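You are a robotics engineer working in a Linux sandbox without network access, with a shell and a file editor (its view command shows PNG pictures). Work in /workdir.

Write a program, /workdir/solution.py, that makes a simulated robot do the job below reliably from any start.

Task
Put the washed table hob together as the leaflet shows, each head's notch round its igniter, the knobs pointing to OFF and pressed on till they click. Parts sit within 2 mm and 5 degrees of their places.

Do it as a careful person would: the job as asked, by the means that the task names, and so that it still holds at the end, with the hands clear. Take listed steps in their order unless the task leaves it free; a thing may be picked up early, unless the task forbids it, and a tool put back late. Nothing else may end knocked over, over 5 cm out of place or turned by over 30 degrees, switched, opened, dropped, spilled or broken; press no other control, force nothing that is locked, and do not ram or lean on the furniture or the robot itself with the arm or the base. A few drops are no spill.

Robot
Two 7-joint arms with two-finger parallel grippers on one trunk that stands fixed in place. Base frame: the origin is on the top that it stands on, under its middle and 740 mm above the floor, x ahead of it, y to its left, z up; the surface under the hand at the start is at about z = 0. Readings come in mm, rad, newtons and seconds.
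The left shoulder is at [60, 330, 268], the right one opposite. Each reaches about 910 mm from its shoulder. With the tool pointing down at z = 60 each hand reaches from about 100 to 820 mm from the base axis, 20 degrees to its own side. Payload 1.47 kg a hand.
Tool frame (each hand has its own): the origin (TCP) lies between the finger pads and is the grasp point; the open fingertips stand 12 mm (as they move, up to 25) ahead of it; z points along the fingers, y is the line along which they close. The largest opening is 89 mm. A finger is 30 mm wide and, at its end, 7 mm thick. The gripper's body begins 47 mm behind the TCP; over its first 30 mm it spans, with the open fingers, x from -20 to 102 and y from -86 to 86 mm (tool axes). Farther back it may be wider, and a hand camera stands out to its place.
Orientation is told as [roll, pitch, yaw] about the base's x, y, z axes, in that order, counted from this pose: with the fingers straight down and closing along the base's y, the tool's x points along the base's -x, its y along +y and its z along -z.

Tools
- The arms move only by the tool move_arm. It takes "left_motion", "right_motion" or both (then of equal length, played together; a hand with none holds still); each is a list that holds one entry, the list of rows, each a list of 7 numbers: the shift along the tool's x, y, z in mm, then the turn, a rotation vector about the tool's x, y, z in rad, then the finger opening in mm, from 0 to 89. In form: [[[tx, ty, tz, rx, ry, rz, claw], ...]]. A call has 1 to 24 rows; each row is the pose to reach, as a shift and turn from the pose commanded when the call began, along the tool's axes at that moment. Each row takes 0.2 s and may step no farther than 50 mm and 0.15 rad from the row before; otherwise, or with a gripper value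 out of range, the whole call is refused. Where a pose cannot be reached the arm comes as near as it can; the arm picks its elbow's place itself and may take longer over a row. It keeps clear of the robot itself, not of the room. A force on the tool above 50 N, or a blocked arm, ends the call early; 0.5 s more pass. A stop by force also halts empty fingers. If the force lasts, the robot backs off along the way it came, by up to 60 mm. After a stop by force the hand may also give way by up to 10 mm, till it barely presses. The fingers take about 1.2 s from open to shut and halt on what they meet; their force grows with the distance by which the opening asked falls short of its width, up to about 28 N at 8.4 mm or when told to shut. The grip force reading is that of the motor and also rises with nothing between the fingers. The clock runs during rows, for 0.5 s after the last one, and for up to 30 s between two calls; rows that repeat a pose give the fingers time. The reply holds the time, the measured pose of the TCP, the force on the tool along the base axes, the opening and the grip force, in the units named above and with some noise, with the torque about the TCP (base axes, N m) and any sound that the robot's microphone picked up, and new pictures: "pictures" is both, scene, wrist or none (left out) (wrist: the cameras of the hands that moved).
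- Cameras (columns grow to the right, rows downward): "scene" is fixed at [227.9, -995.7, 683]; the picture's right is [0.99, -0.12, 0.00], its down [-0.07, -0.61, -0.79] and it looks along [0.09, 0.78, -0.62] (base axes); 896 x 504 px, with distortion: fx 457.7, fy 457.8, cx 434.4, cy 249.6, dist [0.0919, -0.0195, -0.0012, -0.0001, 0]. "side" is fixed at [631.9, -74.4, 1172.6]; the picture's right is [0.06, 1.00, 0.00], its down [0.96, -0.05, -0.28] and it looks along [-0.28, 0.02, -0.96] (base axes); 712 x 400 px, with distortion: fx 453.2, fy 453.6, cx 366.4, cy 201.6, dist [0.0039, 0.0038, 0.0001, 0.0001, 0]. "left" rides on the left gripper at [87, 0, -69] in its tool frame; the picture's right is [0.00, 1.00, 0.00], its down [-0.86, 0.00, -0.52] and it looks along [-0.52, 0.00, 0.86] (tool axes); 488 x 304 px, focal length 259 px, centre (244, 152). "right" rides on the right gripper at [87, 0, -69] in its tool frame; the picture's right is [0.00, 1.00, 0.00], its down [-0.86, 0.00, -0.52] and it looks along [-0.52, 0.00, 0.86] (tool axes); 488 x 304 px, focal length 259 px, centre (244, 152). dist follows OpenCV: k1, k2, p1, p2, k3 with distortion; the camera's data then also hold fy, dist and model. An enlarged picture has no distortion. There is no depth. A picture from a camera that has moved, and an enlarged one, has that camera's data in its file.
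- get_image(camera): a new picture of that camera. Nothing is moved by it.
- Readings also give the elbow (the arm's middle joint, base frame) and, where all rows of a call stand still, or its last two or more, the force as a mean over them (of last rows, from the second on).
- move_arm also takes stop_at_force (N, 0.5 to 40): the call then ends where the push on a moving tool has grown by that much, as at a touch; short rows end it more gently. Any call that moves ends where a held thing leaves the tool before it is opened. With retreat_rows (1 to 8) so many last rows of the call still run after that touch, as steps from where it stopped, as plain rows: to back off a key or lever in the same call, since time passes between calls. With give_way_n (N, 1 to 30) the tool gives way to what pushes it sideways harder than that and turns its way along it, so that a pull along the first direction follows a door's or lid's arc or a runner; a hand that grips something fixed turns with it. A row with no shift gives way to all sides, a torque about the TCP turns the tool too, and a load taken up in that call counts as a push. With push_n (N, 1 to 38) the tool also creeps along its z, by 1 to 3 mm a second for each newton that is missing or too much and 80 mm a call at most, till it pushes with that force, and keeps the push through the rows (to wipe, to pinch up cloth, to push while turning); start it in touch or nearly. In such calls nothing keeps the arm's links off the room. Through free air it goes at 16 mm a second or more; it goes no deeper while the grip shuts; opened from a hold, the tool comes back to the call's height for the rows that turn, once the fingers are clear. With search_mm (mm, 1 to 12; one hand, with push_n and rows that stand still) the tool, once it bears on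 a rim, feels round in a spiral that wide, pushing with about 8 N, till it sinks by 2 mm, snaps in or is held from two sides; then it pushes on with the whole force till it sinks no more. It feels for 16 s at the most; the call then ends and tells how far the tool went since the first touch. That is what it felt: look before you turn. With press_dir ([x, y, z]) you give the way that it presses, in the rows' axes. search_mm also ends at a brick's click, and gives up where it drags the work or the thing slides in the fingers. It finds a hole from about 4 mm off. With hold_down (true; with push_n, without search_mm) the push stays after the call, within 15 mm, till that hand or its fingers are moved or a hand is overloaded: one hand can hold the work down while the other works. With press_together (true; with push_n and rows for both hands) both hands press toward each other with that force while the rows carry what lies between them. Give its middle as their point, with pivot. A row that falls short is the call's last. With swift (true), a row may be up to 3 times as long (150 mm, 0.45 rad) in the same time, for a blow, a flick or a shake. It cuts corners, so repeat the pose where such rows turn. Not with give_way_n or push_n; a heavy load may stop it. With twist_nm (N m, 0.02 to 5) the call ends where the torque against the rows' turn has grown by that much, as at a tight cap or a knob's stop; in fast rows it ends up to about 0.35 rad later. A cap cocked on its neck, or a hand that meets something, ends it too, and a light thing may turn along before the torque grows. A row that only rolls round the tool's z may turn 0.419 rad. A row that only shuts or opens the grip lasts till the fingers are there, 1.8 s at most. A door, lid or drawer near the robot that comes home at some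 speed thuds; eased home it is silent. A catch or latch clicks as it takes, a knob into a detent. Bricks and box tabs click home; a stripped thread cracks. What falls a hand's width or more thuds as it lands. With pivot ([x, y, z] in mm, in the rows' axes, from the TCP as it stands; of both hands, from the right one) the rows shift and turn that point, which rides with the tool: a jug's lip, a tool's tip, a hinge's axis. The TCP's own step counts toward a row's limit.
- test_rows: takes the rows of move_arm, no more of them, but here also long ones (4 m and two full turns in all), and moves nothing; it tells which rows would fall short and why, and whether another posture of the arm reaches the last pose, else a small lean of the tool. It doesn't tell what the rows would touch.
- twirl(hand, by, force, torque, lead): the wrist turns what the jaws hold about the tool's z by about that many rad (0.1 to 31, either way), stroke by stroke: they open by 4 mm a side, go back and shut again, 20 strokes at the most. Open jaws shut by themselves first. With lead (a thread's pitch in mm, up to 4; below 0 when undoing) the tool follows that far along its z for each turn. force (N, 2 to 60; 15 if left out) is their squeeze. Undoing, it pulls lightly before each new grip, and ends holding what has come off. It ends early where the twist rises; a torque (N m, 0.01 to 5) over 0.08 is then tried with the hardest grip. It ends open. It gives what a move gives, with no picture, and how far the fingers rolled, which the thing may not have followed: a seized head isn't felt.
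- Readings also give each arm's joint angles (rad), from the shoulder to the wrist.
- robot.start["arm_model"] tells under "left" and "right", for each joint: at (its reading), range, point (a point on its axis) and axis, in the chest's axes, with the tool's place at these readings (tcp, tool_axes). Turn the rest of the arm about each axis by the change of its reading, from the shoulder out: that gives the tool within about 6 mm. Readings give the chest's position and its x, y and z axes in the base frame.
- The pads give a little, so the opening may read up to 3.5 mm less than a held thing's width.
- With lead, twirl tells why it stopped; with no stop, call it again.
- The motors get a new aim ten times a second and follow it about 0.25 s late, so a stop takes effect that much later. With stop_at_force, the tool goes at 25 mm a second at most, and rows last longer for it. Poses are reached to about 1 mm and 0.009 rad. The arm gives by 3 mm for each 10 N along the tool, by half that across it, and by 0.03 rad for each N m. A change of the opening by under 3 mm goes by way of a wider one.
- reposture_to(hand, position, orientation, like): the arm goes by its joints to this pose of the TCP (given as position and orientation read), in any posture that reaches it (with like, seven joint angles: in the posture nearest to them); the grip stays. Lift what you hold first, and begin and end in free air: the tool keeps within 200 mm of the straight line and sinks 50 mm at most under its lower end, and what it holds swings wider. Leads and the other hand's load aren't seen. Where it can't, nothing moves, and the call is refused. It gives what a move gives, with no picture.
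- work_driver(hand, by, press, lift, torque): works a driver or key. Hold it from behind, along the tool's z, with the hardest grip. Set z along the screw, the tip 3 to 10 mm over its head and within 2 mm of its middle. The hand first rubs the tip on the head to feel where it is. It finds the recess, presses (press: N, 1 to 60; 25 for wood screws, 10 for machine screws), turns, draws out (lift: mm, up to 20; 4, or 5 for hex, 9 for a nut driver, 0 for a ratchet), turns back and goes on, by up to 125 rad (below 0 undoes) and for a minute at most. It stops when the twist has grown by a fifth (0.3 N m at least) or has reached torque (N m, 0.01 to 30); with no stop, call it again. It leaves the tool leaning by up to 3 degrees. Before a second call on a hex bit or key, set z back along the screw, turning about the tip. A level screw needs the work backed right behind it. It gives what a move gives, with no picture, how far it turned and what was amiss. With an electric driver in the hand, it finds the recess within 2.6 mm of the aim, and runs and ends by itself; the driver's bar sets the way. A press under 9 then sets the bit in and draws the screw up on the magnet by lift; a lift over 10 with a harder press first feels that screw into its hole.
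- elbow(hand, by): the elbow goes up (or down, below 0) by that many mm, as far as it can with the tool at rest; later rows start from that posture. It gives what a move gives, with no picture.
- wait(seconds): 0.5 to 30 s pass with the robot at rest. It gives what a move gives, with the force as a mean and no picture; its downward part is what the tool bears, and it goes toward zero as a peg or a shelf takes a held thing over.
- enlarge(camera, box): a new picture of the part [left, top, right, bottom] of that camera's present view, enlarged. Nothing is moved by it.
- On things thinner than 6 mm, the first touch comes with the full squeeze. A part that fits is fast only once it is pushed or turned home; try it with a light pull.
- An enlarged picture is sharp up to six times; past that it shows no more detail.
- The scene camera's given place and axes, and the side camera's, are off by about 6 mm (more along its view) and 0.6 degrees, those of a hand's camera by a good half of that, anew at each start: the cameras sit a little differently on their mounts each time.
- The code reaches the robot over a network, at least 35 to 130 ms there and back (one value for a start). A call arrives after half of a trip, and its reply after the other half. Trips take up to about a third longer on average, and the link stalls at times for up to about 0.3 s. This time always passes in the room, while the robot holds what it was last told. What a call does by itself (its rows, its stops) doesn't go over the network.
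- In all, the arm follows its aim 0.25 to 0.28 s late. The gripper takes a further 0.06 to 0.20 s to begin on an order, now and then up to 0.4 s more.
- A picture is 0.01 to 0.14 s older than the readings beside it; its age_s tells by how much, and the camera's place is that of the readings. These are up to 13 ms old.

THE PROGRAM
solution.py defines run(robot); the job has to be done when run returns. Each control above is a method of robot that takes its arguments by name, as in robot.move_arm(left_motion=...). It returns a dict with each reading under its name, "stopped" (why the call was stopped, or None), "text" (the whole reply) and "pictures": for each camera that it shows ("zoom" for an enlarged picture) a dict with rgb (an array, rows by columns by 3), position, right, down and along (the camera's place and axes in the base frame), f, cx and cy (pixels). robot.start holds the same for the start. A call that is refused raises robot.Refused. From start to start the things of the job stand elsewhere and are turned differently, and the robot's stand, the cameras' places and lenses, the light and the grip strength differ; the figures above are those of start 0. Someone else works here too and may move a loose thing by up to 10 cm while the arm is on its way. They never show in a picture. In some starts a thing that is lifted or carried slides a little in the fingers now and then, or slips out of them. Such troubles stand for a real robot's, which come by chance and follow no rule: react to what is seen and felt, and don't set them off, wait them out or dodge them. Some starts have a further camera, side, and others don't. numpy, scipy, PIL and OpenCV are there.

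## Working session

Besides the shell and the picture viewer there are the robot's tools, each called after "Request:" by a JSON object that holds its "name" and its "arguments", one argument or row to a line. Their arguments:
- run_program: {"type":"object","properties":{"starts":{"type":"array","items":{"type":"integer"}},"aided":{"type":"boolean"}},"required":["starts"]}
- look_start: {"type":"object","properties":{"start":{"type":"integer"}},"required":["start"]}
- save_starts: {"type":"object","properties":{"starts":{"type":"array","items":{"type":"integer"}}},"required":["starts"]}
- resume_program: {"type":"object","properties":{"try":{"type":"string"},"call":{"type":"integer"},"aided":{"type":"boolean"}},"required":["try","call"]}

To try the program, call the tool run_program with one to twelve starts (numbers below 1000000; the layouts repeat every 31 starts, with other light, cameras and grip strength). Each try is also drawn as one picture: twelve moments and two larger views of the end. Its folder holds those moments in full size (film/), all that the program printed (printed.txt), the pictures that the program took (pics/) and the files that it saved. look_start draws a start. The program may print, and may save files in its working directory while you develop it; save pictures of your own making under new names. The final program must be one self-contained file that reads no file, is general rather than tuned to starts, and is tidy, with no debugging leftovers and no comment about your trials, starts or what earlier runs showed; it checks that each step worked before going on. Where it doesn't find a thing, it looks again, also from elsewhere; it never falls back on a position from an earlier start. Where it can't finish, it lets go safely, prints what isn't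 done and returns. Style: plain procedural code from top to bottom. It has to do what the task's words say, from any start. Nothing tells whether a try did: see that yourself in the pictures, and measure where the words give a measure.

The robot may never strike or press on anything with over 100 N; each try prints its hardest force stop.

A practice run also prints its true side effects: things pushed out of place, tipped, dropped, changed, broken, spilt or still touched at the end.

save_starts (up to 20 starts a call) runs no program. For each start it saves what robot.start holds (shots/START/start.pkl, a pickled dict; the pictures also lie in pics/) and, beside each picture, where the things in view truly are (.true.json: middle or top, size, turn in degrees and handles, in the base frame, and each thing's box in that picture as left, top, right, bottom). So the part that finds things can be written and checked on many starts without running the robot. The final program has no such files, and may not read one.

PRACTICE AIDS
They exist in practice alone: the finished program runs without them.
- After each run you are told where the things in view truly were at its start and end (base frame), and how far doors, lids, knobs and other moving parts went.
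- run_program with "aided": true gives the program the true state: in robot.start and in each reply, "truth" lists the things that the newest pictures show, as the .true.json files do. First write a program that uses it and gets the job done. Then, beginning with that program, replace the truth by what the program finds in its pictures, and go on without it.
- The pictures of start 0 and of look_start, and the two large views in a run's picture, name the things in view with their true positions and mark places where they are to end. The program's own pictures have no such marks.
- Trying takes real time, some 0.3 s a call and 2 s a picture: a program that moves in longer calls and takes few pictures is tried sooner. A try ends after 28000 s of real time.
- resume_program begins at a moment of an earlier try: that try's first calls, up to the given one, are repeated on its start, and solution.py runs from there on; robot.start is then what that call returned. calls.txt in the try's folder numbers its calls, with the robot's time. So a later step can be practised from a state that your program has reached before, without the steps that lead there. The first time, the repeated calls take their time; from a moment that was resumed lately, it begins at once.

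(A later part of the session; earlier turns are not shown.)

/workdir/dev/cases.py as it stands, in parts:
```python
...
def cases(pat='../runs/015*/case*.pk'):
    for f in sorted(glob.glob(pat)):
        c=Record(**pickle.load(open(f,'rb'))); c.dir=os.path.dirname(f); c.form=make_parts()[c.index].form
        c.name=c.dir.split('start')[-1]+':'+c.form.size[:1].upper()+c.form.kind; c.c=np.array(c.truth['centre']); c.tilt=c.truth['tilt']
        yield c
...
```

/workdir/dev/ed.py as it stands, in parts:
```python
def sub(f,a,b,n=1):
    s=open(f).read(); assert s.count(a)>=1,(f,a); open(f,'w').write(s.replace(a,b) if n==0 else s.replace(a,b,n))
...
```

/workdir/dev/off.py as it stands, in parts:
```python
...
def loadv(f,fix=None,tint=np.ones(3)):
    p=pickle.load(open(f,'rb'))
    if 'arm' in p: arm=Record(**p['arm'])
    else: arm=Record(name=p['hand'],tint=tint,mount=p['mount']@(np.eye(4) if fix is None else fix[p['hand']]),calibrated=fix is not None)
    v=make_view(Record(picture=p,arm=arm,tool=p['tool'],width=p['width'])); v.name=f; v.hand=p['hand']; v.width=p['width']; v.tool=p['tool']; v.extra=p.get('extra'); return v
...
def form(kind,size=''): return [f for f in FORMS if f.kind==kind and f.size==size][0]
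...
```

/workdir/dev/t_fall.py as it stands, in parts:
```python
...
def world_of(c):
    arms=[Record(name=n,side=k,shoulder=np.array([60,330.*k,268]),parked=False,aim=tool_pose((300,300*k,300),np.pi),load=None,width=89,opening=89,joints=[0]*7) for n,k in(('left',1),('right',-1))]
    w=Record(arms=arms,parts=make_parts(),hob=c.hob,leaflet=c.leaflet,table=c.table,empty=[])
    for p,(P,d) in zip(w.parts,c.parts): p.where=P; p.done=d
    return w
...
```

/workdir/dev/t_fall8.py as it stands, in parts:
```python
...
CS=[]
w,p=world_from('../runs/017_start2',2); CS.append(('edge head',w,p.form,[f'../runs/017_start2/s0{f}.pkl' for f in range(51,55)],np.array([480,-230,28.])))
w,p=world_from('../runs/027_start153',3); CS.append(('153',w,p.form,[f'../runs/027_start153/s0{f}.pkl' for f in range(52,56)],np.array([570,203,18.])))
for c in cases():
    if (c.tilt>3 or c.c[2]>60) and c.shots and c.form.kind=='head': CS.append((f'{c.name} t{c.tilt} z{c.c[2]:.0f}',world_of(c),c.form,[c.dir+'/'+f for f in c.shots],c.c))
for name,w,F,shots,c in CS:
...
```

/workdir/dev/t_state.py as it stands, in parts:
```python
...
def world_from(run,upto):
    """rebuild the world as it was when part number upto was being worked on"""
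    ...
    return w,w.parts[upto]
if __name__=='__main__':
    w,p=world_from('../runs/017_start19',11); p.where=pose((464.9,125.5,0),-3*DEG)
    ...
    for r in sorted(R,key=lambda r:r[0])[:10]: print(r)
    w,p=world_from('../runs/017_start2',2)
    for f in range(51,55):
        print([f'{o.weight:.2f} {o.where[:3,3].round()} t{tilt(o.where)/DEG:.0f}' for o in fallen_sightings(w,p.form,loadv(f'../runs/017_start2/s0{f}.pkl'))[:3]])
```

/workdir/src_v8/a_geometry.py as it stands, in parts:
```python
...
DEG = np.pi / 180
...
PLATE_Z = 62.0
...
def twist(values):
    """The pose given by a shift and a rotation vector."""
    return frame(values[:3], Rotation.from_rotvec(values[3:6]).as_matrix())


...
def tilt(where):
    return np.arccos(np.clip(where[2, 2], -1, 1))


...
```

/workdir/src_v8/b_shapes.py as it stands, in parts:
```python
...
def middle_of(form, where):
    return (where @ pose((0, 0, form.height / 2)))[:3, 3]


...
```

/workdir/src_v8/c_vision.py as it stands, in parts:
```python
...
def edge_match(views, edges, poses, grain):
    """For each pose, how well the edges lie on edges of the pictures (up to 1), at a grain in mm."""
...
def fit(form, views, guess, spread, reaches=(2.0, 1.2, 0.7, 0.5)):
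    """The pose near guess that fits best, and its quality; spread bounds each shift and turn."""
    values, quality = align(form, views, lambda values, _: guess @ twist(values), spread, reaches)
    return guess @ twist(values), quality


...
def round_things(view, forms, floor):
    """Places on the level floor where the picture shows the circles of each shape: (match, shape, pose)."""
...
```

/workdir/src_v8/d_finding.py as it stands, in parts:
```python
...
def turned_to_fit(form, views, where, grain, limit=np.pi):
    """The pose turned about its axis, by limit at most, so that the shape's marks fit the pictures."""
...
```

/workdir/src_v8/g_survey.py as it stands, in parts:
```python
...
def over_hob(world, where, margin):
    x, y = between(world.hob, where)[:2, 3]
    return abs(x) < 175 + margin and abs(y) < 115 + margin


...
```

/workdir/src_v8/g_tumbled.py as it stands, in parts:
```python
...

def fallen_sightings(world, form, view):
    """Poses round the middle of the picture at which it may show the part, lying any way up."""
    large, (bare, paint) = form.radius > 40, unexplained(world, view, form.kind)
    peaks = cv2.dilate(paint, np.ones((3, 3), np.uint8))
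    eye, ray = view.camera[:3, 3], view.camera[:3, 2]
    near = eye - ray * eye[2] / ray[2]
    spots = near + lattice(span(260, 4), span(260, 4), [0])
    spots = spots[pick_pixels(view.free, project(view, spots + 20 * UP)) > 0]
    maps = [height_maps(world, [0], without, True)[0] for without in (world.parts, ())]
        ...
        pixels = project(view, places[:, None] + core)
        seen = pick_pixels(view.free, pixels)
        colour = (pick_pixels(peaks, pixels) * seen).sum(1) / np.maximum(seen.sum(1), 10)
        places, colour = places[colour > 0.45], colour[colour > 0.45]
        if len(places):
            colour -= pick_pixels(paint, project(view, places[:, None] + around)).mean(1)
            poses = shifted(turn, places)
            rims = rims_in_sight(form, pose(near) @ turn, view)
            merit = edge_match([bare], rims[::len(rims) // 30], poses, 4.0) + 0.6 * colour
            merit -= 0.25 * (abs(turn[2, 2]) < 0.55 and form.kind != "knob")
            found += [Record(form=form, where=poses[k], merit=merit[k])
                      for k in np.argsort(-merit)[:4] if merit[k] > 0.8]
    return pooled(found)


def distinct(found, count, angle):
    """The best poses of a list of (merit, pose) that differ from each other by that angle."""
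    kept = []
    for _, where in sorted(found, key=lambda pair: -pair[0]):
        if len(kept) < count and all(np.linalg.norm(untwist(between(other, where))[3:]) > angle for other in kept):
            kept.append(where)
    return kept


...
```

View /workdir/dev/b.png

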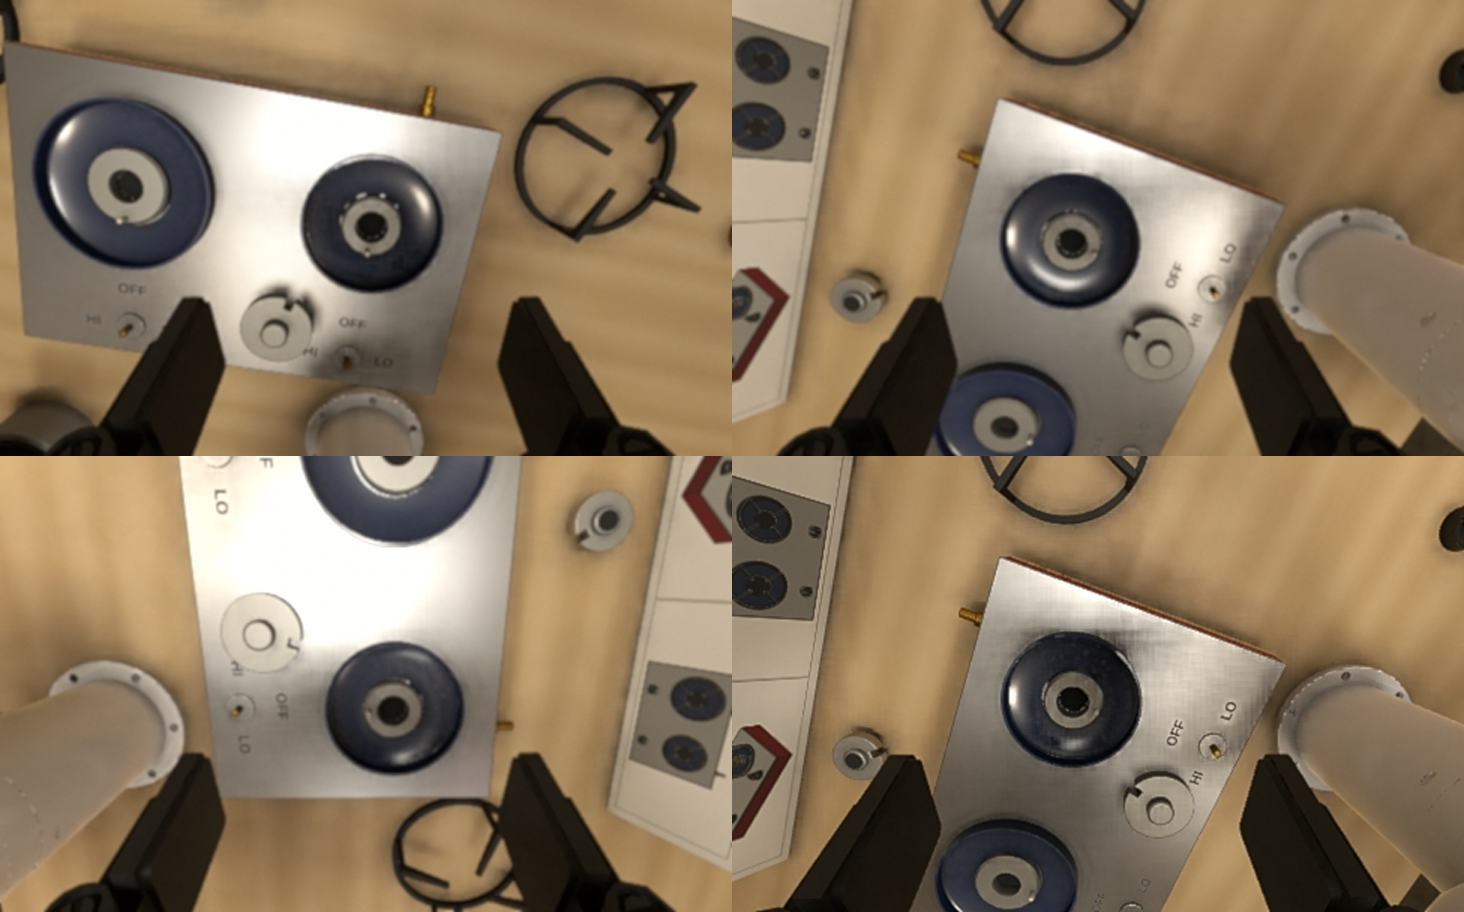

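```bash
cd /workdir/dev; cat > t_fall9.py <<'E'
from t_state import *
import off, t_state
s=open('/workdir/src/g_tumbled.py').read(); s=s[s.index('def fallen_sightings'):s.index('def distinct')]
s=s.replace("merit = edge_match([bare], rims[::len(rims) // 30], poses, 4.0) + 0.6 * colour","merit = 0.5+edge_match([bare], rims[::len(rims) // 30], poses, GR)")
exec(s.replace('fallen_sightings','edge_sightings'))
CS=[]
w,p=world_from('../runs/030_start218',2); CS.append(('218',w,p.form,[f'../runs/030_start218/s0{f}.pkl' for f in range(45,49)],np.array([220,-233,74.])))
w,p=world_from('../runs/017_start2',2); CS.append(('edge head',w,p.form,[f'../runs/017_start2/s0{f}.pkl' for f in range(51,55)],np.array([480,-230,28.])))
w,p=world_from('../runs/027_start153',3); CS.append(('153',w,p.form,[f'../runs/027_start153/s0{f}.pkl' for f in range(52,56)],np.array([570,203,18.])))
for c in cases():
    if (c.tilt>3 or c.c[2]>60) and c.shots and c.form.kind=='head': CS.append((f'{c.name} t{c.tilt} z{c.c[2]:.0f}',world_of(c),c.form,[c.dir+'/'+f for f in c.shots],c.c))
if __name__=='__main__':
  for name,w,F,shots,c in CS:
    for GR in (4.0,):
        for f in shots:
            P=edge_sightings(w,F,loadv(f))[:4]
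            print(name,GR,[f'{o.merit-0.5:.2f}'+(f'*t{tilt(o.where)/DEG:.0f}' if np.linalg.norm(middle_of(F,o.where)-c)<20 else '') for o in P])
E
python3 t_fall9.py
```

```text
218 4.0 ['0.79', '0.76', '0.71', '0.64']
218 4.0 ['0.76', '0.66', '0.61', '0.60*t167']
218 4.0 ['0.74*t167', '0.66', '0.66', '0.65']
218 4.0 ['0.68', '0.67', '0.63', '0.62*t9']
edge head 4.0 ['0.69', '0.66', '0.57', '0.56']
edge head 4.0 ['0.82', '0.78', '0.77', '0.73']
edge head 4.0 ['0.85', '0.73', '0.60', '0.59']
edge head 4.0 ['0.82', '0.79', '0.76', '0.75']
153 4.0 ['0.66', '0.55', '0.53', '0.50']
153 4.0 ['0.65*t147', '0.56', '0.53', '0.53']
153 4.0 ['0.76*t137', '0.69', '0.68', '0.62']
153 4.0 ['0.79*t32', '0.70', '0.68', '0.65']
0:Lhead t0 z74 4.0 ['0.88*t0', '0.66', '0.59', '0.55']
0:Lhead t0 z74 4.0 ['0.83*t9', '0.62', '0.59', '0.56']
0:Lhead t0 z74 4.0 ['0.83*t36', '0.65*t56', '0.58', '0.55']
11:Lhead t180 z12 4.0 ['0.76*t162', '0.73', '0.70', '0.68']
11:Lhead t180 z12 4.0 ['0.56', '0.55', '0.50', '0.49']
11:Lhead t180 z12 4.0 ['0.77', '0.75*t0', '0.53', '0.52']
2:Lhead t0 z74 4.0 ['0.81*t0', '0.58', '0.56', '0.56']
2:Lhead t0 z74 4.0 ['0.87*t18', '0.67', '0.63', '0.54']
2:Lhead t0 z74 4.0 ['0.77*t20', '0.57', '0.51', '0.51']
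24:Lhead t15 z76 4.0 ['0.85*t0', '0.80', '0.77', '0.63']
24:Lhead t15 z76 4.0 ['0.86*t20', '0.78', '0.75', '0.71']
24:Lhead t15 z76 4.0 ['0.85*t33', '0.75', '0.74', '0.70']
```

```bash
cd /workdir; python3 - <<'E'
exec(open('/workdir/dev/ed.py').read()); T='/workdir/src/g_tumbled.py'
sub(T,'''def distinct(found''','''def overturned_heads(world, form, view):
    """Poses at which the picture may show a head on its face; it is sought by its circles, being as pale as the hob."""
    underside, found = Record(circles=[(form.radius, 15.5), (10.6, form.height)]), []
    for floor in (0.0, PLATE_Z):
        for match, _, where in round_things(view, [underside], floor):
            if over_hob(world, where, 0) == bool(floor):
                where = turned_to_fit(form, [view], where @ twist([0, 0, form.height, np.pi, 0, 0]), 1.5)
                where, quality = fit(form, [view], where, (2, 2, 0.01, 1e-4, 1e-4, 0.05), (2.5, 2))
                found.append(Record(form=form, where=where, merit=match + quality))
    return found


def distinct(found''')
E
cd dev; cat > t_fall10.py <<'E'
from t_fall9 import *
for name,w,F,shots,c in CS:
    print(name,[[f'{o.merit:.2f}'+('*' if np.linalg.norm(middle_of(F,o.where)-c)<20 else f'@{o.where[0,3]:.0f},{o.where[1,3]:.0f}') for o in sorted(overturned_heads(w,F,loadv(f)),key=lambda o:-o.merit)[:3]] for f in shots])
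E
python3 t_fall10.py
```

```text
218 [['1.26@318,-291', '1.23@315,-120', '1.22*'], ['1.38@314,-127', '1.36@314,-296', '1.18@480,-156'], ['1.31*', '1.27@312,-288', '1.16@477,-154'], ['1.25@313,-128', '1.15*', '1.15@478,-157']]
edge head [['1.46@361,-27', '1.16@360,-197', '1.01@557,-200'], ['1.33@365,-31', '1.20@364,-202', '0.84@553,-146'], ['1.40@360,-25', '1.24@360,-191', '1.03@223,-339'], ['1.31@366,-31', '1.22@365,-202', '1.02@228,-344']]
153 [['1.00*'], ['1.21@316,309', '0.97@694,71', '0.91*'], ['1.23*', '1.14@321,318'], ['1.22@324,320', '1.06*', '0.78@221,294']]
0:Lhead t0 z74 [['1.60@192,-52', '1.35*', '0.87@360,-57'], ['1.59@192,-51', '1.37*', '0.73@206,77'], ['1.60@192,-53', '1.20*']]
11:Lhead t180 z12 [['1.44@269,223', '1.43*', '0.89@436,251'], ['1.53@266,225'], ['1.58@266,225', '1.42*', '1.04@302,450']]
2:Lhead t0 z74 [['1.52@360,-23', '1.18*', '1.00@356,-190'], ['1.59@360,-23', '1.29*', '1.25@322,262'], ['1.57@361,-23', '1.13*', '0.88@571,7']]
24:Lhead t15 z76 [['1.55@420,148', '1.25@250,145', '1.22*'], ['1.43@418,147', '1.18@251,145', '1.16*'], ['1.56@421,149', '1.09*', '0.98@410,50']]
```

```bash
cd /workdir; wc -l src/*.py; cat src/a_geometry.py src/b_shapes.py
```

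```text
  115 src/a_geometry.py
  149 src/b_shapes.py
  204 src/c_vision.py
  115 src/d_finding.py
  127 src/e_arms.py
  259 src/f_room.py
  115 src/g_survey.py
  325 src/g_tumbled.py
  214 src/h_plan.py
  321 src/i_steps.py
 1944 total
"""Assembles a two-burner table hob from its loose parts.

The hand cameras find the hob, the leaflet stand and the parts by fitting edge
models to pictures.  Each part is then picked up, measured in the fingers, set
down by touch and checked in its place.  Lengths are in mm, angles in rad, and
poses are 4 x 4 matrices in the base frame unless another frame is named.
"""
from types import SimpleNamespace as Record

import cv2
import numpy as np
from scipy.ndimage import map_coordinates
from scipy.optimize import least_squares
from scipy.spatial.transform import Rotation

TURN = 2 * np.pi
DEG = np.pi / 180
UP = np.array([0.0, 0.0, 1.0])
DOWN = np.diag([-1.0, 1.0, -1.0])

# The hob's own frame: origin on the table under the middle of the top plate,
# y from the knobs toward the burners, which is also where OFF is printed.
PLATE_Z = 62.0
SEATS = {"large": (-85.0, 30.0), "small": (92.0, 30.0)}
SPINDLES = {"large": (-85.0, -87.0), "small": (92.0, -87.0)}

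# The leaflet's steps in order: height and heading of each part on the hob.
STEPS = {
    "dish": (62.0, 0.0),
    "head": (63.0, -90 * DEG),
    "ring": (82.0, 0.0),
    "cap": (88.0, 0.0),
    "support": (62.0, 0.0),
    "knob": (65.0, 90 * DEG),
}


# ---------------------------------------------------------------- geometry

def pose(position=(0, 0, 0), yaw=0.0):
    result = np.eye(4)
    result[:2, :2] = [[np.cos(yaw), -np.sin(yaw)], [np.sin(yaw), np.cos(yaw)]]
    result[:3, 3] = position
    return result


def frame(position, axes):
    result = np.eye(4)
    result[:3, :3] = axes
    result[:3, 3] = position
    return result


def twist(values):
    """The pose given by a shift and a rotation vector."""
    return frame(values[:3], Rotation.from_rotvec(values[3:6]).as_matrix())


def untwist(where):
    return np.r_[where[:3, 3], Rotation.from_matrix(where[:3, :3]).as_rotvec()]


def between(a, b):
    """Pose b as seen from pose a."""
    return np.linalg.inv(a) @ b


def tool_pose(position, yaw=0.0, lean=0.0):
    """Fingers down, leaning about the line along which they close."""
    return frame(position, Rotation.from_euler("yz", [lean, yaw]).as_matrix() @ DOWN)


def raised(where, height):
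    return pose((0, 0, height)) @ where


def shifted(where, shifts):
    """A stack of poses: this one moved by each of the shifts."""
    poses = np.repeat(where[None], len(shifts), axis=0)
    poses[:, :3, 3] += shifts
    return poses


def placed(where, points):
    """Points carried by one pose or by a stack of poses."""
    return points @ np.swapaxes(where[..., :3, :3], -1, -2) + where[..., None, :3, 3]


def heading(where):
    return np.arctan2(-where[..., 0, 1], where[..., 1, 1])


def tilt(where):
    return np.arccos(np.clip(where[2, 2], -1, 1))


def wrapped(angle, period=TURN):
    return (angle + period / 2) % period - period / 2


def apart(a, b):
    """Distance between two poses, seen from above."""
    return np.hypot(*(a[:2, 3] - b[:2, 3]))


def lattice(*axes):
    return np.stack(np.meshgrid(*axes, indexing="ij"), -1).reshape(-1, len(axes))


def span(half, step):
    """Evenly spaced values from -half to half, zero among them."""
    count = int(round(half / step))
    return np.arange(-count, count + 1) * step


# ------------------------------------------------------------------ shapes
# An edge is a row of points with their directions (n x 6).  A shape has top
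# edges, which show from anywhere above, low edges, which its own tubes and
# blocks may hide, and marks, the edges that tell how it is turned.

def hoop(radius, z, centre=(0, 0), count=48, gap=0.0):
    angle = gap + (np.arange(count) + 0.5) / count * (TURN - 2 * gap)
    cos, sin, zero = np.cos(angle), np.sin(angle), np.zeros(count)
    return np.c_[centre[0] + radius * cos, centre[1] + radius * sin, zero + z, -sin, cos, zero]


def rods(corners, count=8):
    """Straight edges from each corner to the next."""
    corners = np.array(corners, float)
    share = (np.arange(count)[:, None] + 0.5) / count
    return np.vstack([np.c_[a + (b - a) * share, np.tile((b - a) / np.linalg.norm(b - a), (count, 1))]
                      for a, b in zip(corners, corners[1:])])


def moved_edges(where, edges):
    return np.c_[placed(where, edges[:, :3]), edges[:, 3:] @ where[:3, :3].T]


def tube(inner, outer, bottom, top, centre=(0, 0)):
    return (*centre, inner, outer, bottom, top)


def shape(kind, size, radius, height, core, circles, low, tubes, marks=(), blocks=(), period=0.0, gap=0.0):
    """core and circles: (radius, z) of a circle within the material and of the round top edges.

    period is the turn after which the shape looks the same, 0 if it always does."""
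    marks = np.vstack(marks) if len(marks) else np.zeros((0, 6))
    top = np.vstack([hoop(r, z, gap=gap if r == radius else 0.0) for r, z in circles])
    return Record(kind=kind, size=size, radius=radius, height=height, core=core, circles=circles, top=top, marks=marks,
                  edges=np.vstack([top, marks, *low]), tubes=tubes, blocks=blocks, period=period)


def dish_shape(size):
    radius, hole = (61.0, 29.1) if size == "large" else (52.0, 23.5)
    return shape("dish", size, radius, 15.0, (radius - 16, 1.0), [(radius, 14.9), (hole, 2.3)],
                 [hoop(radius - 2, 14.9), hoop(radius, 0)],
                 [tube(radius - 2, radius, 0, 14.9), tube(hole, radius, 0, 2.3)])


def head_shape(size):
    """The notch lies on the x axis."""
    radius, boss, bore, root = (27.5, 16.45, 13.2, 19.2) if size == "large" else (22.0, 10.95, 7.7, 13.7)
    lip, gap = np.sqrt(radius ** 2 - 3.5 ** 2), np.arcsin(3.5 / radius)
    notch = rods([(lip, -3.5, 19), (root, -3.5, 19), (root, 3.5, 19), (lip, 3.5, 19)])
    jambs = [rods([(lip, side, 19), (lip, side, 8.5)]) for side in (-3.5, 3.5)]
    return shape("head", size, radius, 24.0, (radius - 5, 13.7), [(radius, 19.0), (bore, 24.0)],
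                 [hoop(radius, 8.5, gap=gap), hoop(boss, 19), hoop(boss - 1.35, 24), hoop(10.6, 1), *jambs],
                 [tube(-1, radius - 0.3, 8.5, 19), tube(-1, boss - 0.3, 18, 23.3), tube(-1, 10.5, 0.5, 9)],
                 [notch], period=TURN, gap=gap)


def ring_shape(size):
    radius, hole = (27.0, 17.1) if size == "large" else (21.45, 11.65)
    return shape("ring", size, radius, 12.0, (radius - 5, 6.0), [(radius, 12.0), (hole + 1, 12.0)],
                 [hoop(radius, 0), hoop(hole, 1), hoop(hole + 1, 0)],
                 [tube(hole, radius, 1, 11), tube(hole + 1, radius, 0, 12)])


def cap_shape(size):
    radius = 27.85 if size == "large" else 22.35
    return shape("cap", size, radius, 15.0, (radius - 6, 9.6), [(radius, 13.2)],
                 [hoop(radius, 6), hoop(radius - 11.4, 6), hoop(radius - 12.7, 0)],
                 [tube(-1, radius, 6, 13.2), tube(-1, 0.6 * radius, 6, 15), tube(-1, radius - 12.7, 0, 7)])


def support_shape(size):
    """The four arms lie on the diagonals."""
    radius, inner = (68.0, 62.2) if size == "large" else (59.0, 53.3)
    leg = inner + 1
    crest = rods([(radius, -2.8, 55.5), (20, -2.8, 55.5)]), rods([(radius, 2.8, 55.5), (20, 2.8, 55.5)])
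    flank = [rods(corners, 5) for side in (-2.8, 2.8) for corners in (
        [(20, side, 48), (leg, side, 48), (leg, side, 8.5)], [(radius, side, 8.5), (radius, side, 55.5)])]
    arms = [pose(yaw=(k + 0.5) * TURN / 4) for k in range(4)]
    blocks = [(arm, start, (radius, 2.8, 55.5)) for arm in arms for start in ((20, -2.8, 48), (leg, -2.8, 0))]
    low = [hoop(radius, 0), hoop(inner, 0)] + [moved_edges(arm, edge) for arm in arms for edge in flank]
    marks = [moved_edges(arm, edge) for arm in arms for edge in crest]
    return shape("support", size, radius, 55.5, (radius - 3, 4.2), [(radius, 8.5), (inner, 8.5)], low,
                 [tube(inner, radius, 0, 8.5)], marks, blocks, TURN / 4)


def knob_shape():
    """The white pointer lies on the x axis."""
    pointer = [rods([(2, side, 28), (15.9, side, 28)], 14) for side in (-1.35, 1.35)]
    pointer.append(rods([(2, -1, 28), (2, 1, 28)], 3))
    fin = [rods([(-14, side, z), (14, side, z)]) for side in (-5.7, 5.7) for z in (14.4, 27.4)]
    fin += [rods([(end, -3.5, 27.4), (end, 3.5, 27.4)], 4) for end in (-16.1, 16.1)]
    fin += [rods([(16.3, side, 15), (16.3, side, 27)]) for side in (-1.35, 1.35)]
    return shape("knob", "", 18.0, 28.0, (13.0, 6.0), [(16.9, 9.0)],
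                 [hoop(18, 0), hoop(16.4, 12.3), hoop(15, 14.4), *fin],
                 [tube(-1, 17.2, 0, 9.5), tube(-1, 16.4, 0, 12.3), tube(-1, 15, 0, 14.4)], pointer,
                 [(pose(), (-16.1, -5.4, 0), (16.1, 5.4, 27.4))], TURN)


def seat_shape(size):
    """The raised seat of a burner, standing on the hob's plate."""
    radius = 28.0 if size == "large" else 22.5
    igniter = hoop(1.5, 17.9, (0, 4.42 - radius), 10)
    return shape("seat", size, radius, 18.0, (radius - 7, 5.0), [(radius - 2, 10.0), (12.5, 10.0)],
                 [hoop(radius, 7.85), hoop(radius, 0), igniter],
                 [tube(11, radius, 0, 7.85), tube(12.5, radius - 2, 0, 10)])


def hob_shape():
    corners = [(x, y, PLATE_Z) for x, y in ((-172, -111.75), (172, -111.75), (172, 111.75), (-172, 111.75))]
    top, low, tubes = [rods(corners + corners[:1], 30)], [], []
    for size in SEATS:
        seat, where = seat_shape(size), pose((*SEATS[size], PLATE_Z))
        top += [moved_edges(where, seat.top), hoop(10.85, 64.5, SPINDLES[size], 30)]
        low += [moved_edges(where, seat.edges[len(seat.top):]), hoop(2.3, 77, SPINDLES[size], 12)]
        tubes += [tube(*t[2:4], t[4] + PLATE_Z, t[5] + PLATE_Z, SEATS[size]) for t in seat.tubes]
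        igniter = where[:2, 3] + (0, 4.42 - seat.radius)
        tubes += [tube(-1, 2.9, 64, 76.5, SPINDLES[size]), tube(-1, 1.5, 70, 79.5, igniter)]
    return Record(top=np.vstack(top), edges=np.vstack(top + low), tubes=tubes, blocks=())


def leaflet_shape():
    """The printed face of the leaflet stand, which leans back along its x axis."""
    corners = [(-96, -210, 2), (-96, 210, 2), (96, 210, 265), (96, -210, 265)]
    edges = rods(corners + corners[:1], 24)
    return Record(top=edges, edges=edges, tubes=(), blocks=())


def middle_of(form, where):
    return (where @ pose((0, 0, form.height / 2)))[:3, 3]


def core_of(form, where):
    """The middle of the part's widest circle of material."""
    return (where @ pose((0, 0, form.core[1])))[:3, 3]


def tip_reach(opening):
    """How far the fingertips stand ahead of the tool's origin."""
    return np.sqrt(54.67 ** 2 - (opening / 2 - 9.5) ** 2) - 30


def finger_points(opening):
    """Corner points of one finger and its knuckle, in the tool frame."""
    tip, face = tip_reach(opening), opening / 2
    levels = ((0, 12.5, 6.5), (3, 15, 6.5), (9, 15, 11), (22, 16, 13), (36, 17, 16), (46, 19, 30), (60, 19, 34))
    return np.array([(x, y, tip - back) for back, half, thick in levels
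                     for x in (-half, 0, half) for y in (face, face + thick)])
```

```bash
cd /workdir; cat src/c_vision.py src/d_finding.py
```

```text
# ------------------------------------------------------------------ vision

def camera_of(picture):
    axes = np.c_[picture["right"], picture["down"], picture["along"]]
    return frame(picture["position"], Rotation.from_matrix(axes).as_matrix())


def plain_view(picture, camera, tint):
    """A picture made ready for use: its camera placed and its colour cast removed."""
    colour = (picture["rgb"] * tint).astype(np.float32)
    free = np.pad(np.ones(np.subtract(colour.shape[:2], 6), np.uint8), 3)
    return Record(camera=camera, colour=colour, smooth=cv2.GaussianBlur(colour, (0, 0), 0.7), free=free,
                  focal=picture["f"], middle=np.array([picture["cx"], picture["cy"]]) - 0.5, fields={})


def make_view(shot):
    """The view of a hand camera's shot, with the fingers masked."""
    view = plain_view(shot.picture, shot.tool @ shot.arm.mount, shot.arm.tint)
    view.arm, clear = shot.arm, np.ones_like(view.free)
    for side in (-1, 1):
        levels = project(view, placed(shot.tool, finger_points(shot.width) * (1, side, 1))).reshape(-1, 6, 2)
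        for pair in zip(levels, levels[1:]):
            cv2.fillConvexPoly(clear, cv2.convexHull(np.vstack(pair).astype(np.int32)), 0)
    rim = 7 if shot.arm.calibrated else 37
    view.free *= cv2.erode(clear, np.ones((rim, rim), np.uint8))
    return view


def wood_tint(views):
    """Channel gains that give the table top, which fills most of the work area, its usual colour."""
    spots = lattice(np.arange(0, 560, 10), span(400, 10), [0])
    rgb = np.vstack([free_pixels(view, spots) for view in views]) + 1
    wood = rgb[(rgb[:, 0] > 1.3 * rgb[:, 2]) & (rgb[:, 1] > np.percentile(rgb[:, 1], 20))]
    return np.array([1.24, 1.0, 0.69]) / np.median(wood / wood[:, 1:2], axis=0) if len(wood) > 50 else np.ones(3)


def project(view, points):
    local = (points - view.camera[:3, 3]) @ view.camera[:3, :3]
    return local[..., :2] / np.maximum(local[..., 2:], 5.0) * view.focal + view.middle


def pick_pixels(image, pixels):
    columns = np.clip(np.rint(pixels[..., 0]), 0, image.shape[1] - 1).astype(int)
    rows = np.clip(np.rint(pixels[..., 1]), 0, image.shape[0] - 1).astype(int)
    return image[rows, columns]


def free_pixels(view, points):
    """The colours at those of the points that the picture shows."""
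    pixels = project(view, points)
    return pick_pixels(view.smooth, pixels)[pick_pixels(view.free, pixels) > 0]


def pixels_per_mm(view, where):
    return view.focal / max((where[:3, 3] - view.camera[:3, 3]) @ view.camera[:3, 2], 30.0)


def edge_field(colour, blur):
    """Edge directions as complex numbers of doubled angle, near 1 in size at any clear edge."""
    level = cv2.GaussianBlur(np.log(colour + 20), (0, 0), blur)
    slope = cv2.Sobel(level, -1, 1, 0, scale=1 / 8) + 1j * cv2.Sobel(level, -1, 0, 1, scale=1 / 8)
    return ((slope ** 2).sum(2) / ((abs(slope) ** 2).sum(2) + (0.035 / blur) ** 2)).astype(np.complex64)


def edge_match(views, edges, poses, grain):
    """For each pose, how well the edges lie on edges of the pictures (up to 1), at a grain in mm."""
    total, count = np.zeros(len(poses)), np.zeros(len(poses))
    for view in views:
        blur = round(max(0.7, 0.5 * grain * pixels_per_mm(view, poses[len(poses) // 2])), 1)
        if blur not in view.fields:
            view.fields[blur] = edge_field(view.colour, blur)
        for start in range(0, len(poses), 2000):
            some = slice(start, start + 2000)
            pixels = project(view, placed(poses[some], edges[:, :3]))
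            along = (project(view, placed(poses[some], edges[:, :3] + edges[:, 3:])) - pixels) @ (1, 1j)
            seen = pick_pixels(view.free, pixels)
            match = -(pick_pixels(view.fields[blur], pixels) * np.conj(along) ** 2).real / (abs(along) ** 2 + 1e-9)
            total[some] += (match * seen).sum(1)
            count[some] += seen.sum(1)
    return total / np.maximum(count, 0.6 * len(edges))


def edges_in_sight(form, where, view):
    """The edge points that the shape's own body does not hide from the camera."""
    points = form.edges[:, :3]
    rays = between(where, view.camera)[:3, 3] - points
    steps = points[:, None] + (rays / np.linalg.norm(rays, axis=1)[:, None])[:, None] * np.r_[0.6, 1:70][None, :, None]
    hidden = np.zeros(steps.shape[:2], bool)
    for x, y, inner, outer, bottom, top in form.tubes:
        radius, z = np.hypot(steps[..., 0] - x, steps[..., 1] - y), steps[..., 2]
        hidden |= (radius > inner + 0.1) & (radius < outer - 0.1) & (z > bottom + 0.1) & (z < top - 0.1)
    for inside, low, high in form.blocks:
        local = placed(np.linalg.inv(inside), steps)
        hidden |= ((local > np.add(low, 0.1)) & (local < np.add(high, -0.1))).all(2)
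    return form.edges[~hidden.any(1)]


def rims_in_sight(form, where, view):
    """The visible parts of the shape's round edges, which stay the same however it is turned."""
    edges = edges_in_sight(form, where, view)
    return edges[(abs((edges[:, :2] * edges[:, 3:5]).sum(1)) < 1e-6) & (edges[:, 5] == 0)]


def trace_edges(view, form, where, reach):
    """Looks across each visible edge point for a step in colour, at most reach mm away."""
    edges = edges_in_sight(form, where, view)
    pixels = project(view, placed(where, edges[:, :3]))
    seen = pick_pixels(view.free, pixels) > 0
    edges, pixels = edges[seen], pixels[seen]
    if not len(edges):
        return None
    along = project(view, placed(where, edges[:, :3] + 0.1 * edges[:, 3:])) - pixels
    along /= np.linalg.norm(along, axis=1)[:, None] + 1e-9
    across = along[:, ::-1] * (-1, 1)
    scale = pixels_per_mm(view, where @ pose(edges[:, :3].mean(0)))
    width = max(reach * scale, 1.5)
    offsets = span(width + 1, 0.25)
    lines = (pixels[:, None] + across[:, None] * offsets[:, None]).astype(np.float32)
    profile = sum(cv2.remap(view.smooth, lines + np.float32(k * along[:, None]), None, cv2.INTER_CUBIC)
                  for k in (-1, 0, 1)) / 3
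    level = np.log(np.maximum(profile, 0) + 20)
    step, offsets = np.linalg.norm(level[:, 4:] - level[:, :-4], axis=2), offsets[2:-2]
    peak = np.zeros(step.shape, bool)
    peak[:, 1:-1] = (step[:, 1:-1] >= step[:, 2:]) & (step[:, 1:-1] > step[:, :-2]) & (step[:, 1:-1] > 0.035)
    merit = np.sqrt(step) * peak * np.exp(-0.85 * (offsets / width) ** 2)
    found = merit.max(1) > 0
    slope = np.linalg.norm(profile[:, 4:] - profile[:, :-4], axis=2)
    steepest = (slope * (abs(offsets - offsets[merit.argmax(1), None]) <= 1.0)).argmax(1)
    targets = pixels + across * offsets[steepest, None]
    return Record(points=edges[found, :3], targets=targets[found], across=across[found], scale=scale, total=len(edges))


def align(form, views, pose_for, spread, reaches):
    """Finds the values, each within about its spread of 0, for which pose_for(values, view) fits all views.

    Gives the values and the share of the visible edge points that then lie on an edge."""
    spread = np.array(spread, float)
    scaled = np.zeros(len(spread))
    for reach in reaches:
        traces = [(view, trace_edges(view, form, pose_for(scaled * spread, view), reach)) for view in views]
        traces = [(view, trace) for view, trace in traces if trace]
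        if not traces:
            return scaled * spread, 0.0

        def misses(values):
            return np.concatenate([
                ((project(view, placed(pose_for(values * spread, view), t.points)) - t.targets) * t.across).sum(1)
                / np.hypot(1, 0.15 * t.scale) for view, t in traces])

        softness = max(0.5, reach / 2)

        def costs(values):
            miss = misses(values)
            return np.r_[np.sign(miss) * softness * np.sqrt(np.log1p((miss / softness) ** 2)), values]

        scaled = least_squares(costs, scaled, max_nfev=8).x
    return scaled * spread, (abs(misses(scaled)) < 0.8).sum() / max(sum(t.total for _, t in traces), 45)


def fit(form, views, guess, spread, reaches=(2.0, 1.2, 0.7, 0.5)):
    """The pose near guess that fits best, and its quality; spread bounds each shift and turn."""
    values, quality = align(form, views, lambda values, _: guess @ twist(values), spread, reaches)
    return guess @ twist(values), quality


def colours(view, where, points):
    """Brightness and blueness (below 0 for warm colours) of the picture at a shape's points."""
    rgb = free_pixels(view, placed(where, points[:, :3]))
    if len(rgb) < 0.3 * len(points):
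        return np.full(1, np.nan), np.full(1, np.nan)
    return rgb.mean(1), (rgb[:, 2] - rgb[:, 0]) / (rgb[:, 2] + rgb[:, 0] + 10)


def round_things(view, forms, floor):
    """Places on the level floor where the picture shows the circles of each shape: (match, shape, pose)."""
    grain, eye = 2.0, view.camera[:3, 3]
    reach = 1.2 * (eye[2] - floor) + 100
    corner = np.maximum(eye[:2] - reach, (-150, -950))
    columns, rows = ((np.minimum(eye[:2] + reach, (880, 950)) - corner) / grain).astype(int)
    ground = corner + lattice(np.arange(rows), np.arange(columns))[:, ::-1] * grain
    sharp = cv2.GaussianBlur(view.colour, (0, 0), max(0.1, 0.3 * grain * view.focal / (eye[2] - floor)))
    planes, found = {}, []
    for form in forms:
        total, count = 0, 0
        for radius, z in form.circles:
            if z not in planes:
                pixels = project(view, np.c_[ground, np.full(len(ground), floor + z)])
                pixels = pixels.reshape(rows, columns, 2).astype(np.float32)
                free = cv2.remap(view.free, pixels, None, cv2.INTER_NEAREST).astype(np.float32)
                planes[z] = edge_field(cv2.remap(sharp, pixels, None, cv2.INTER_LINEAR), 0.7) * free, free
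            field, free = planes[z]
            spot = span(radius + 2 * grain, grain)
            spot = spot[None] + 1j * spot[:, None]
            band = np.maximum(0, 1 - abs(abs(spot) - radius) / grain)
            kernel = band / band.sum() * spot ** 2 / (abs(spot) ** 2 + 1e-9)
            total += cv2.filter2D(field.real.copy(), -1, kernel.real) + cv2.filter2D(field.imag.copy(), -1, kernel.imag)
            count += cv2.filter2D(free, -1, band / band.sum())
        match = total / np.maximum(count, 0.8 * len(form.circles))
        peaks = np.flatnonzero((match > 0.4) & (match == cv2.dilate(match, np.ones((15, 15), np.uint8))))
        for index in peaks[np.argsort(-match.flat[peaks])][:8]:
            found.append((float(match.flat[index]), form, pose((*ground[index], floor))))
    return found


# ----------------------------------------------------------------- finding

def looks_right(view, form, where):
    """Whether the colours at that pose are those of the shape's kind."""
    radius = form.radius
    body, core = {
        "dish": ((radius - 14, 3), (radius - 24, 3)),
        "head": ((radius - 5, 19), (4, 24)),
        "ring": ((radius - 4.5, 12), (radius - 6, 12)),
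        "cap": ((0.7 * radius, 14), (7, 15)),
        "support": ((radius - 3, 8.5), (radius + 10, 0)),
        "knob": ((12, 14), (radius + 16, 0)),
        "seat": ((radius - 7, 10), (5, 5)),
    }[form.kind]
    light, blue = colours(view, where, hoop(*body))
    ratio = np.median(light) / np.median(colours(view, where, hoop(*core))[0])
    if form.kind == "dish":
        return np.percentile(blue, 75) > -0.04
    if form.kind == "ring":
        return np.median(blue) < -0.39
    if form.kind in ("head", "seat"):
        return ratio > 1.8 and np.median(blue) > -0.3
    if form.kind == "cap":
        around = np.percentile(colours(view, where, hoop(radius + 14, 0))[0], 70) if where[2, 3] < 30 else 150
        return 0.45 < ratio < 1.6 and np.median(light) < 0.8 * around and np.median(blue) > -0.3
    return ratio < 0.75 and np.median(blue) < 0.03


def on_wood(view, form, where):
    blue = colours(view, where, hoop(form.radius + 14, 0))[1]
    return np.mean((blue < -0.15) & (blue > -0.42)) > 0.45


def turned_to_fit(form, views, where, grain, limit=np.pi):
    """The pose turned about its axis, by limit at most, so that the shape's marks fit the pictures."""
    if not form.period:
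        return where
    poses = np.array([where @ pose(yaw=angle) for angle in span(min(limit, form.period / 2), 2 * DEG)])
    merit = edge_match(views, form.marks, poses, grain)
    if form.kind == "knob":
        for view in views:
            pixels = project(view, placed(poses, rods([(4, 0, 28), (14, 0, 28)])[:, :3]))
            light = np.percentile(pick_pixels(view.smooth, pixels).mean(-1), 25, axis=1)
            merit += light / (light.max() + 1)
    return poses[merit.argmax()]


def behind_leaflet(view, leaflet, where):
    """Whether the line of sight to that pose passes through the leaflet's face."""
    if leaflet is None:
        return False
    eye, goal = placed(np.linalg.inv(leaflet), np.array([view.camera[:3, 3], where[:3, 3]]))
    before, after = (1.37 * (point[0] + 96) - point[2] for point in (eye, goal))
    hit = eye + (goal - eye) * before / (before - after)
    return before * after < 0 and abs(hit[1]) < 215 and hit[2] < 275


def sightings(view, forms, leaflet=None, floor=0.0):
    """The parts that the picture shows standing upright on the table, or on the hob's plate."""
    found = []
    for match, form, where in round_things(view, forms, floor):
        if match < 0.5 or not looks_right(view, form, where) or behind_leaflet(view, leaflet, where):
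            continue
        if floor or on_wood(view, form, where):
            where = turned_to_fit(form, [view], where, 1.5)
            where, quality = fit(form, [view], where, (2, 2, 0.01, 1e-4, 1e-4, 0.05), (2.5, 2))
            found.append(Record(form=form, where=where, merit=(match + quality) / 2))
    return found


def pooled(seen):
    """Merges the sightings of several pictures to one for each place, the surest first."""
    for one in seen:
        others = [o.merit for o in seen if o.form is one.form and apart(o.where, one.where) < 18]
        one.weight = one.merit + 0.04 * min(len(others) - 1, 2)
    kept = []
    for one in sorted(seen, key=lambda one: -one.weight):
        if all(apart(one.where, other.where) > 0.8 * max(one.form.radius, other.form.radius) + 8 for other in kept):
            kept.append(one)
    return kept


def find_hob(views):
    """Swings the hob's outline round each seat that the pictures show; None if it fits nowhere."""
    form, seats, best = hob_shape(), [seat_shape(size) for size in SEATS], (0.4, None)
    for view in views:
        for match, seat, where in round_things(view, seats, PLATE_Z):
            if match > 0.6 and looks_right(view, seat, where):
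                back = np.linalg.inv(pose((*SEATS[seat.size], PLATE_Z)))
                poses = np.array([where @ pose(yaw=angle) @ back for angle in np.arange(0, TURN, 1.5 * DEG)])
                merit = edge_match([view], form.top, poses, 4.0)
                best = max(best, (merit.max(), poses[merit.argmax()]), key=lambda pair: pair[0])
    return best[1]


def find_leaflet(views):
    """The pose at which the leaflet's border lies on edges and its face on paper; None if there is none."""
    form = leaflet_shape()
    poses = np.array([pose((x, y, 0), yaw) for x, y, yaw in
                      lattice(640 + span(156, 12), span(480, 12), span(18, 3) * DEG)])
    margin = rods([(-88, -198, 13), (-88, 198, 13), (88, 198, 254), (88, -198, 254), (-88, -198, 13)])[:, :3]
    paper, count = np.zeros(len(poses)), np.zeros(len(poses))
    for view in views:
        red, _, blue = cv2.split(cv2.GaussianBlur(view.colour, (0, 0), 2))
        pale = ((blue - red) / (blue + red + 10) > -0.17) & (red > 70)
        pixels = project(view, placed(poses, margin))
        paper += pick_pixels(pale * view.free, pixels).sum(1)
        count += pick_pixels(view.free, pixels).sum(1)
    poses = poses[paper > 0.7 * np.maximum(count, 16)]
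    if not len(poses):
        return None
    merit = edge_match(views, form.top, poses, 12.0)
    return poses[merit.argmax()] if merit.max() > 0.3 else None
```

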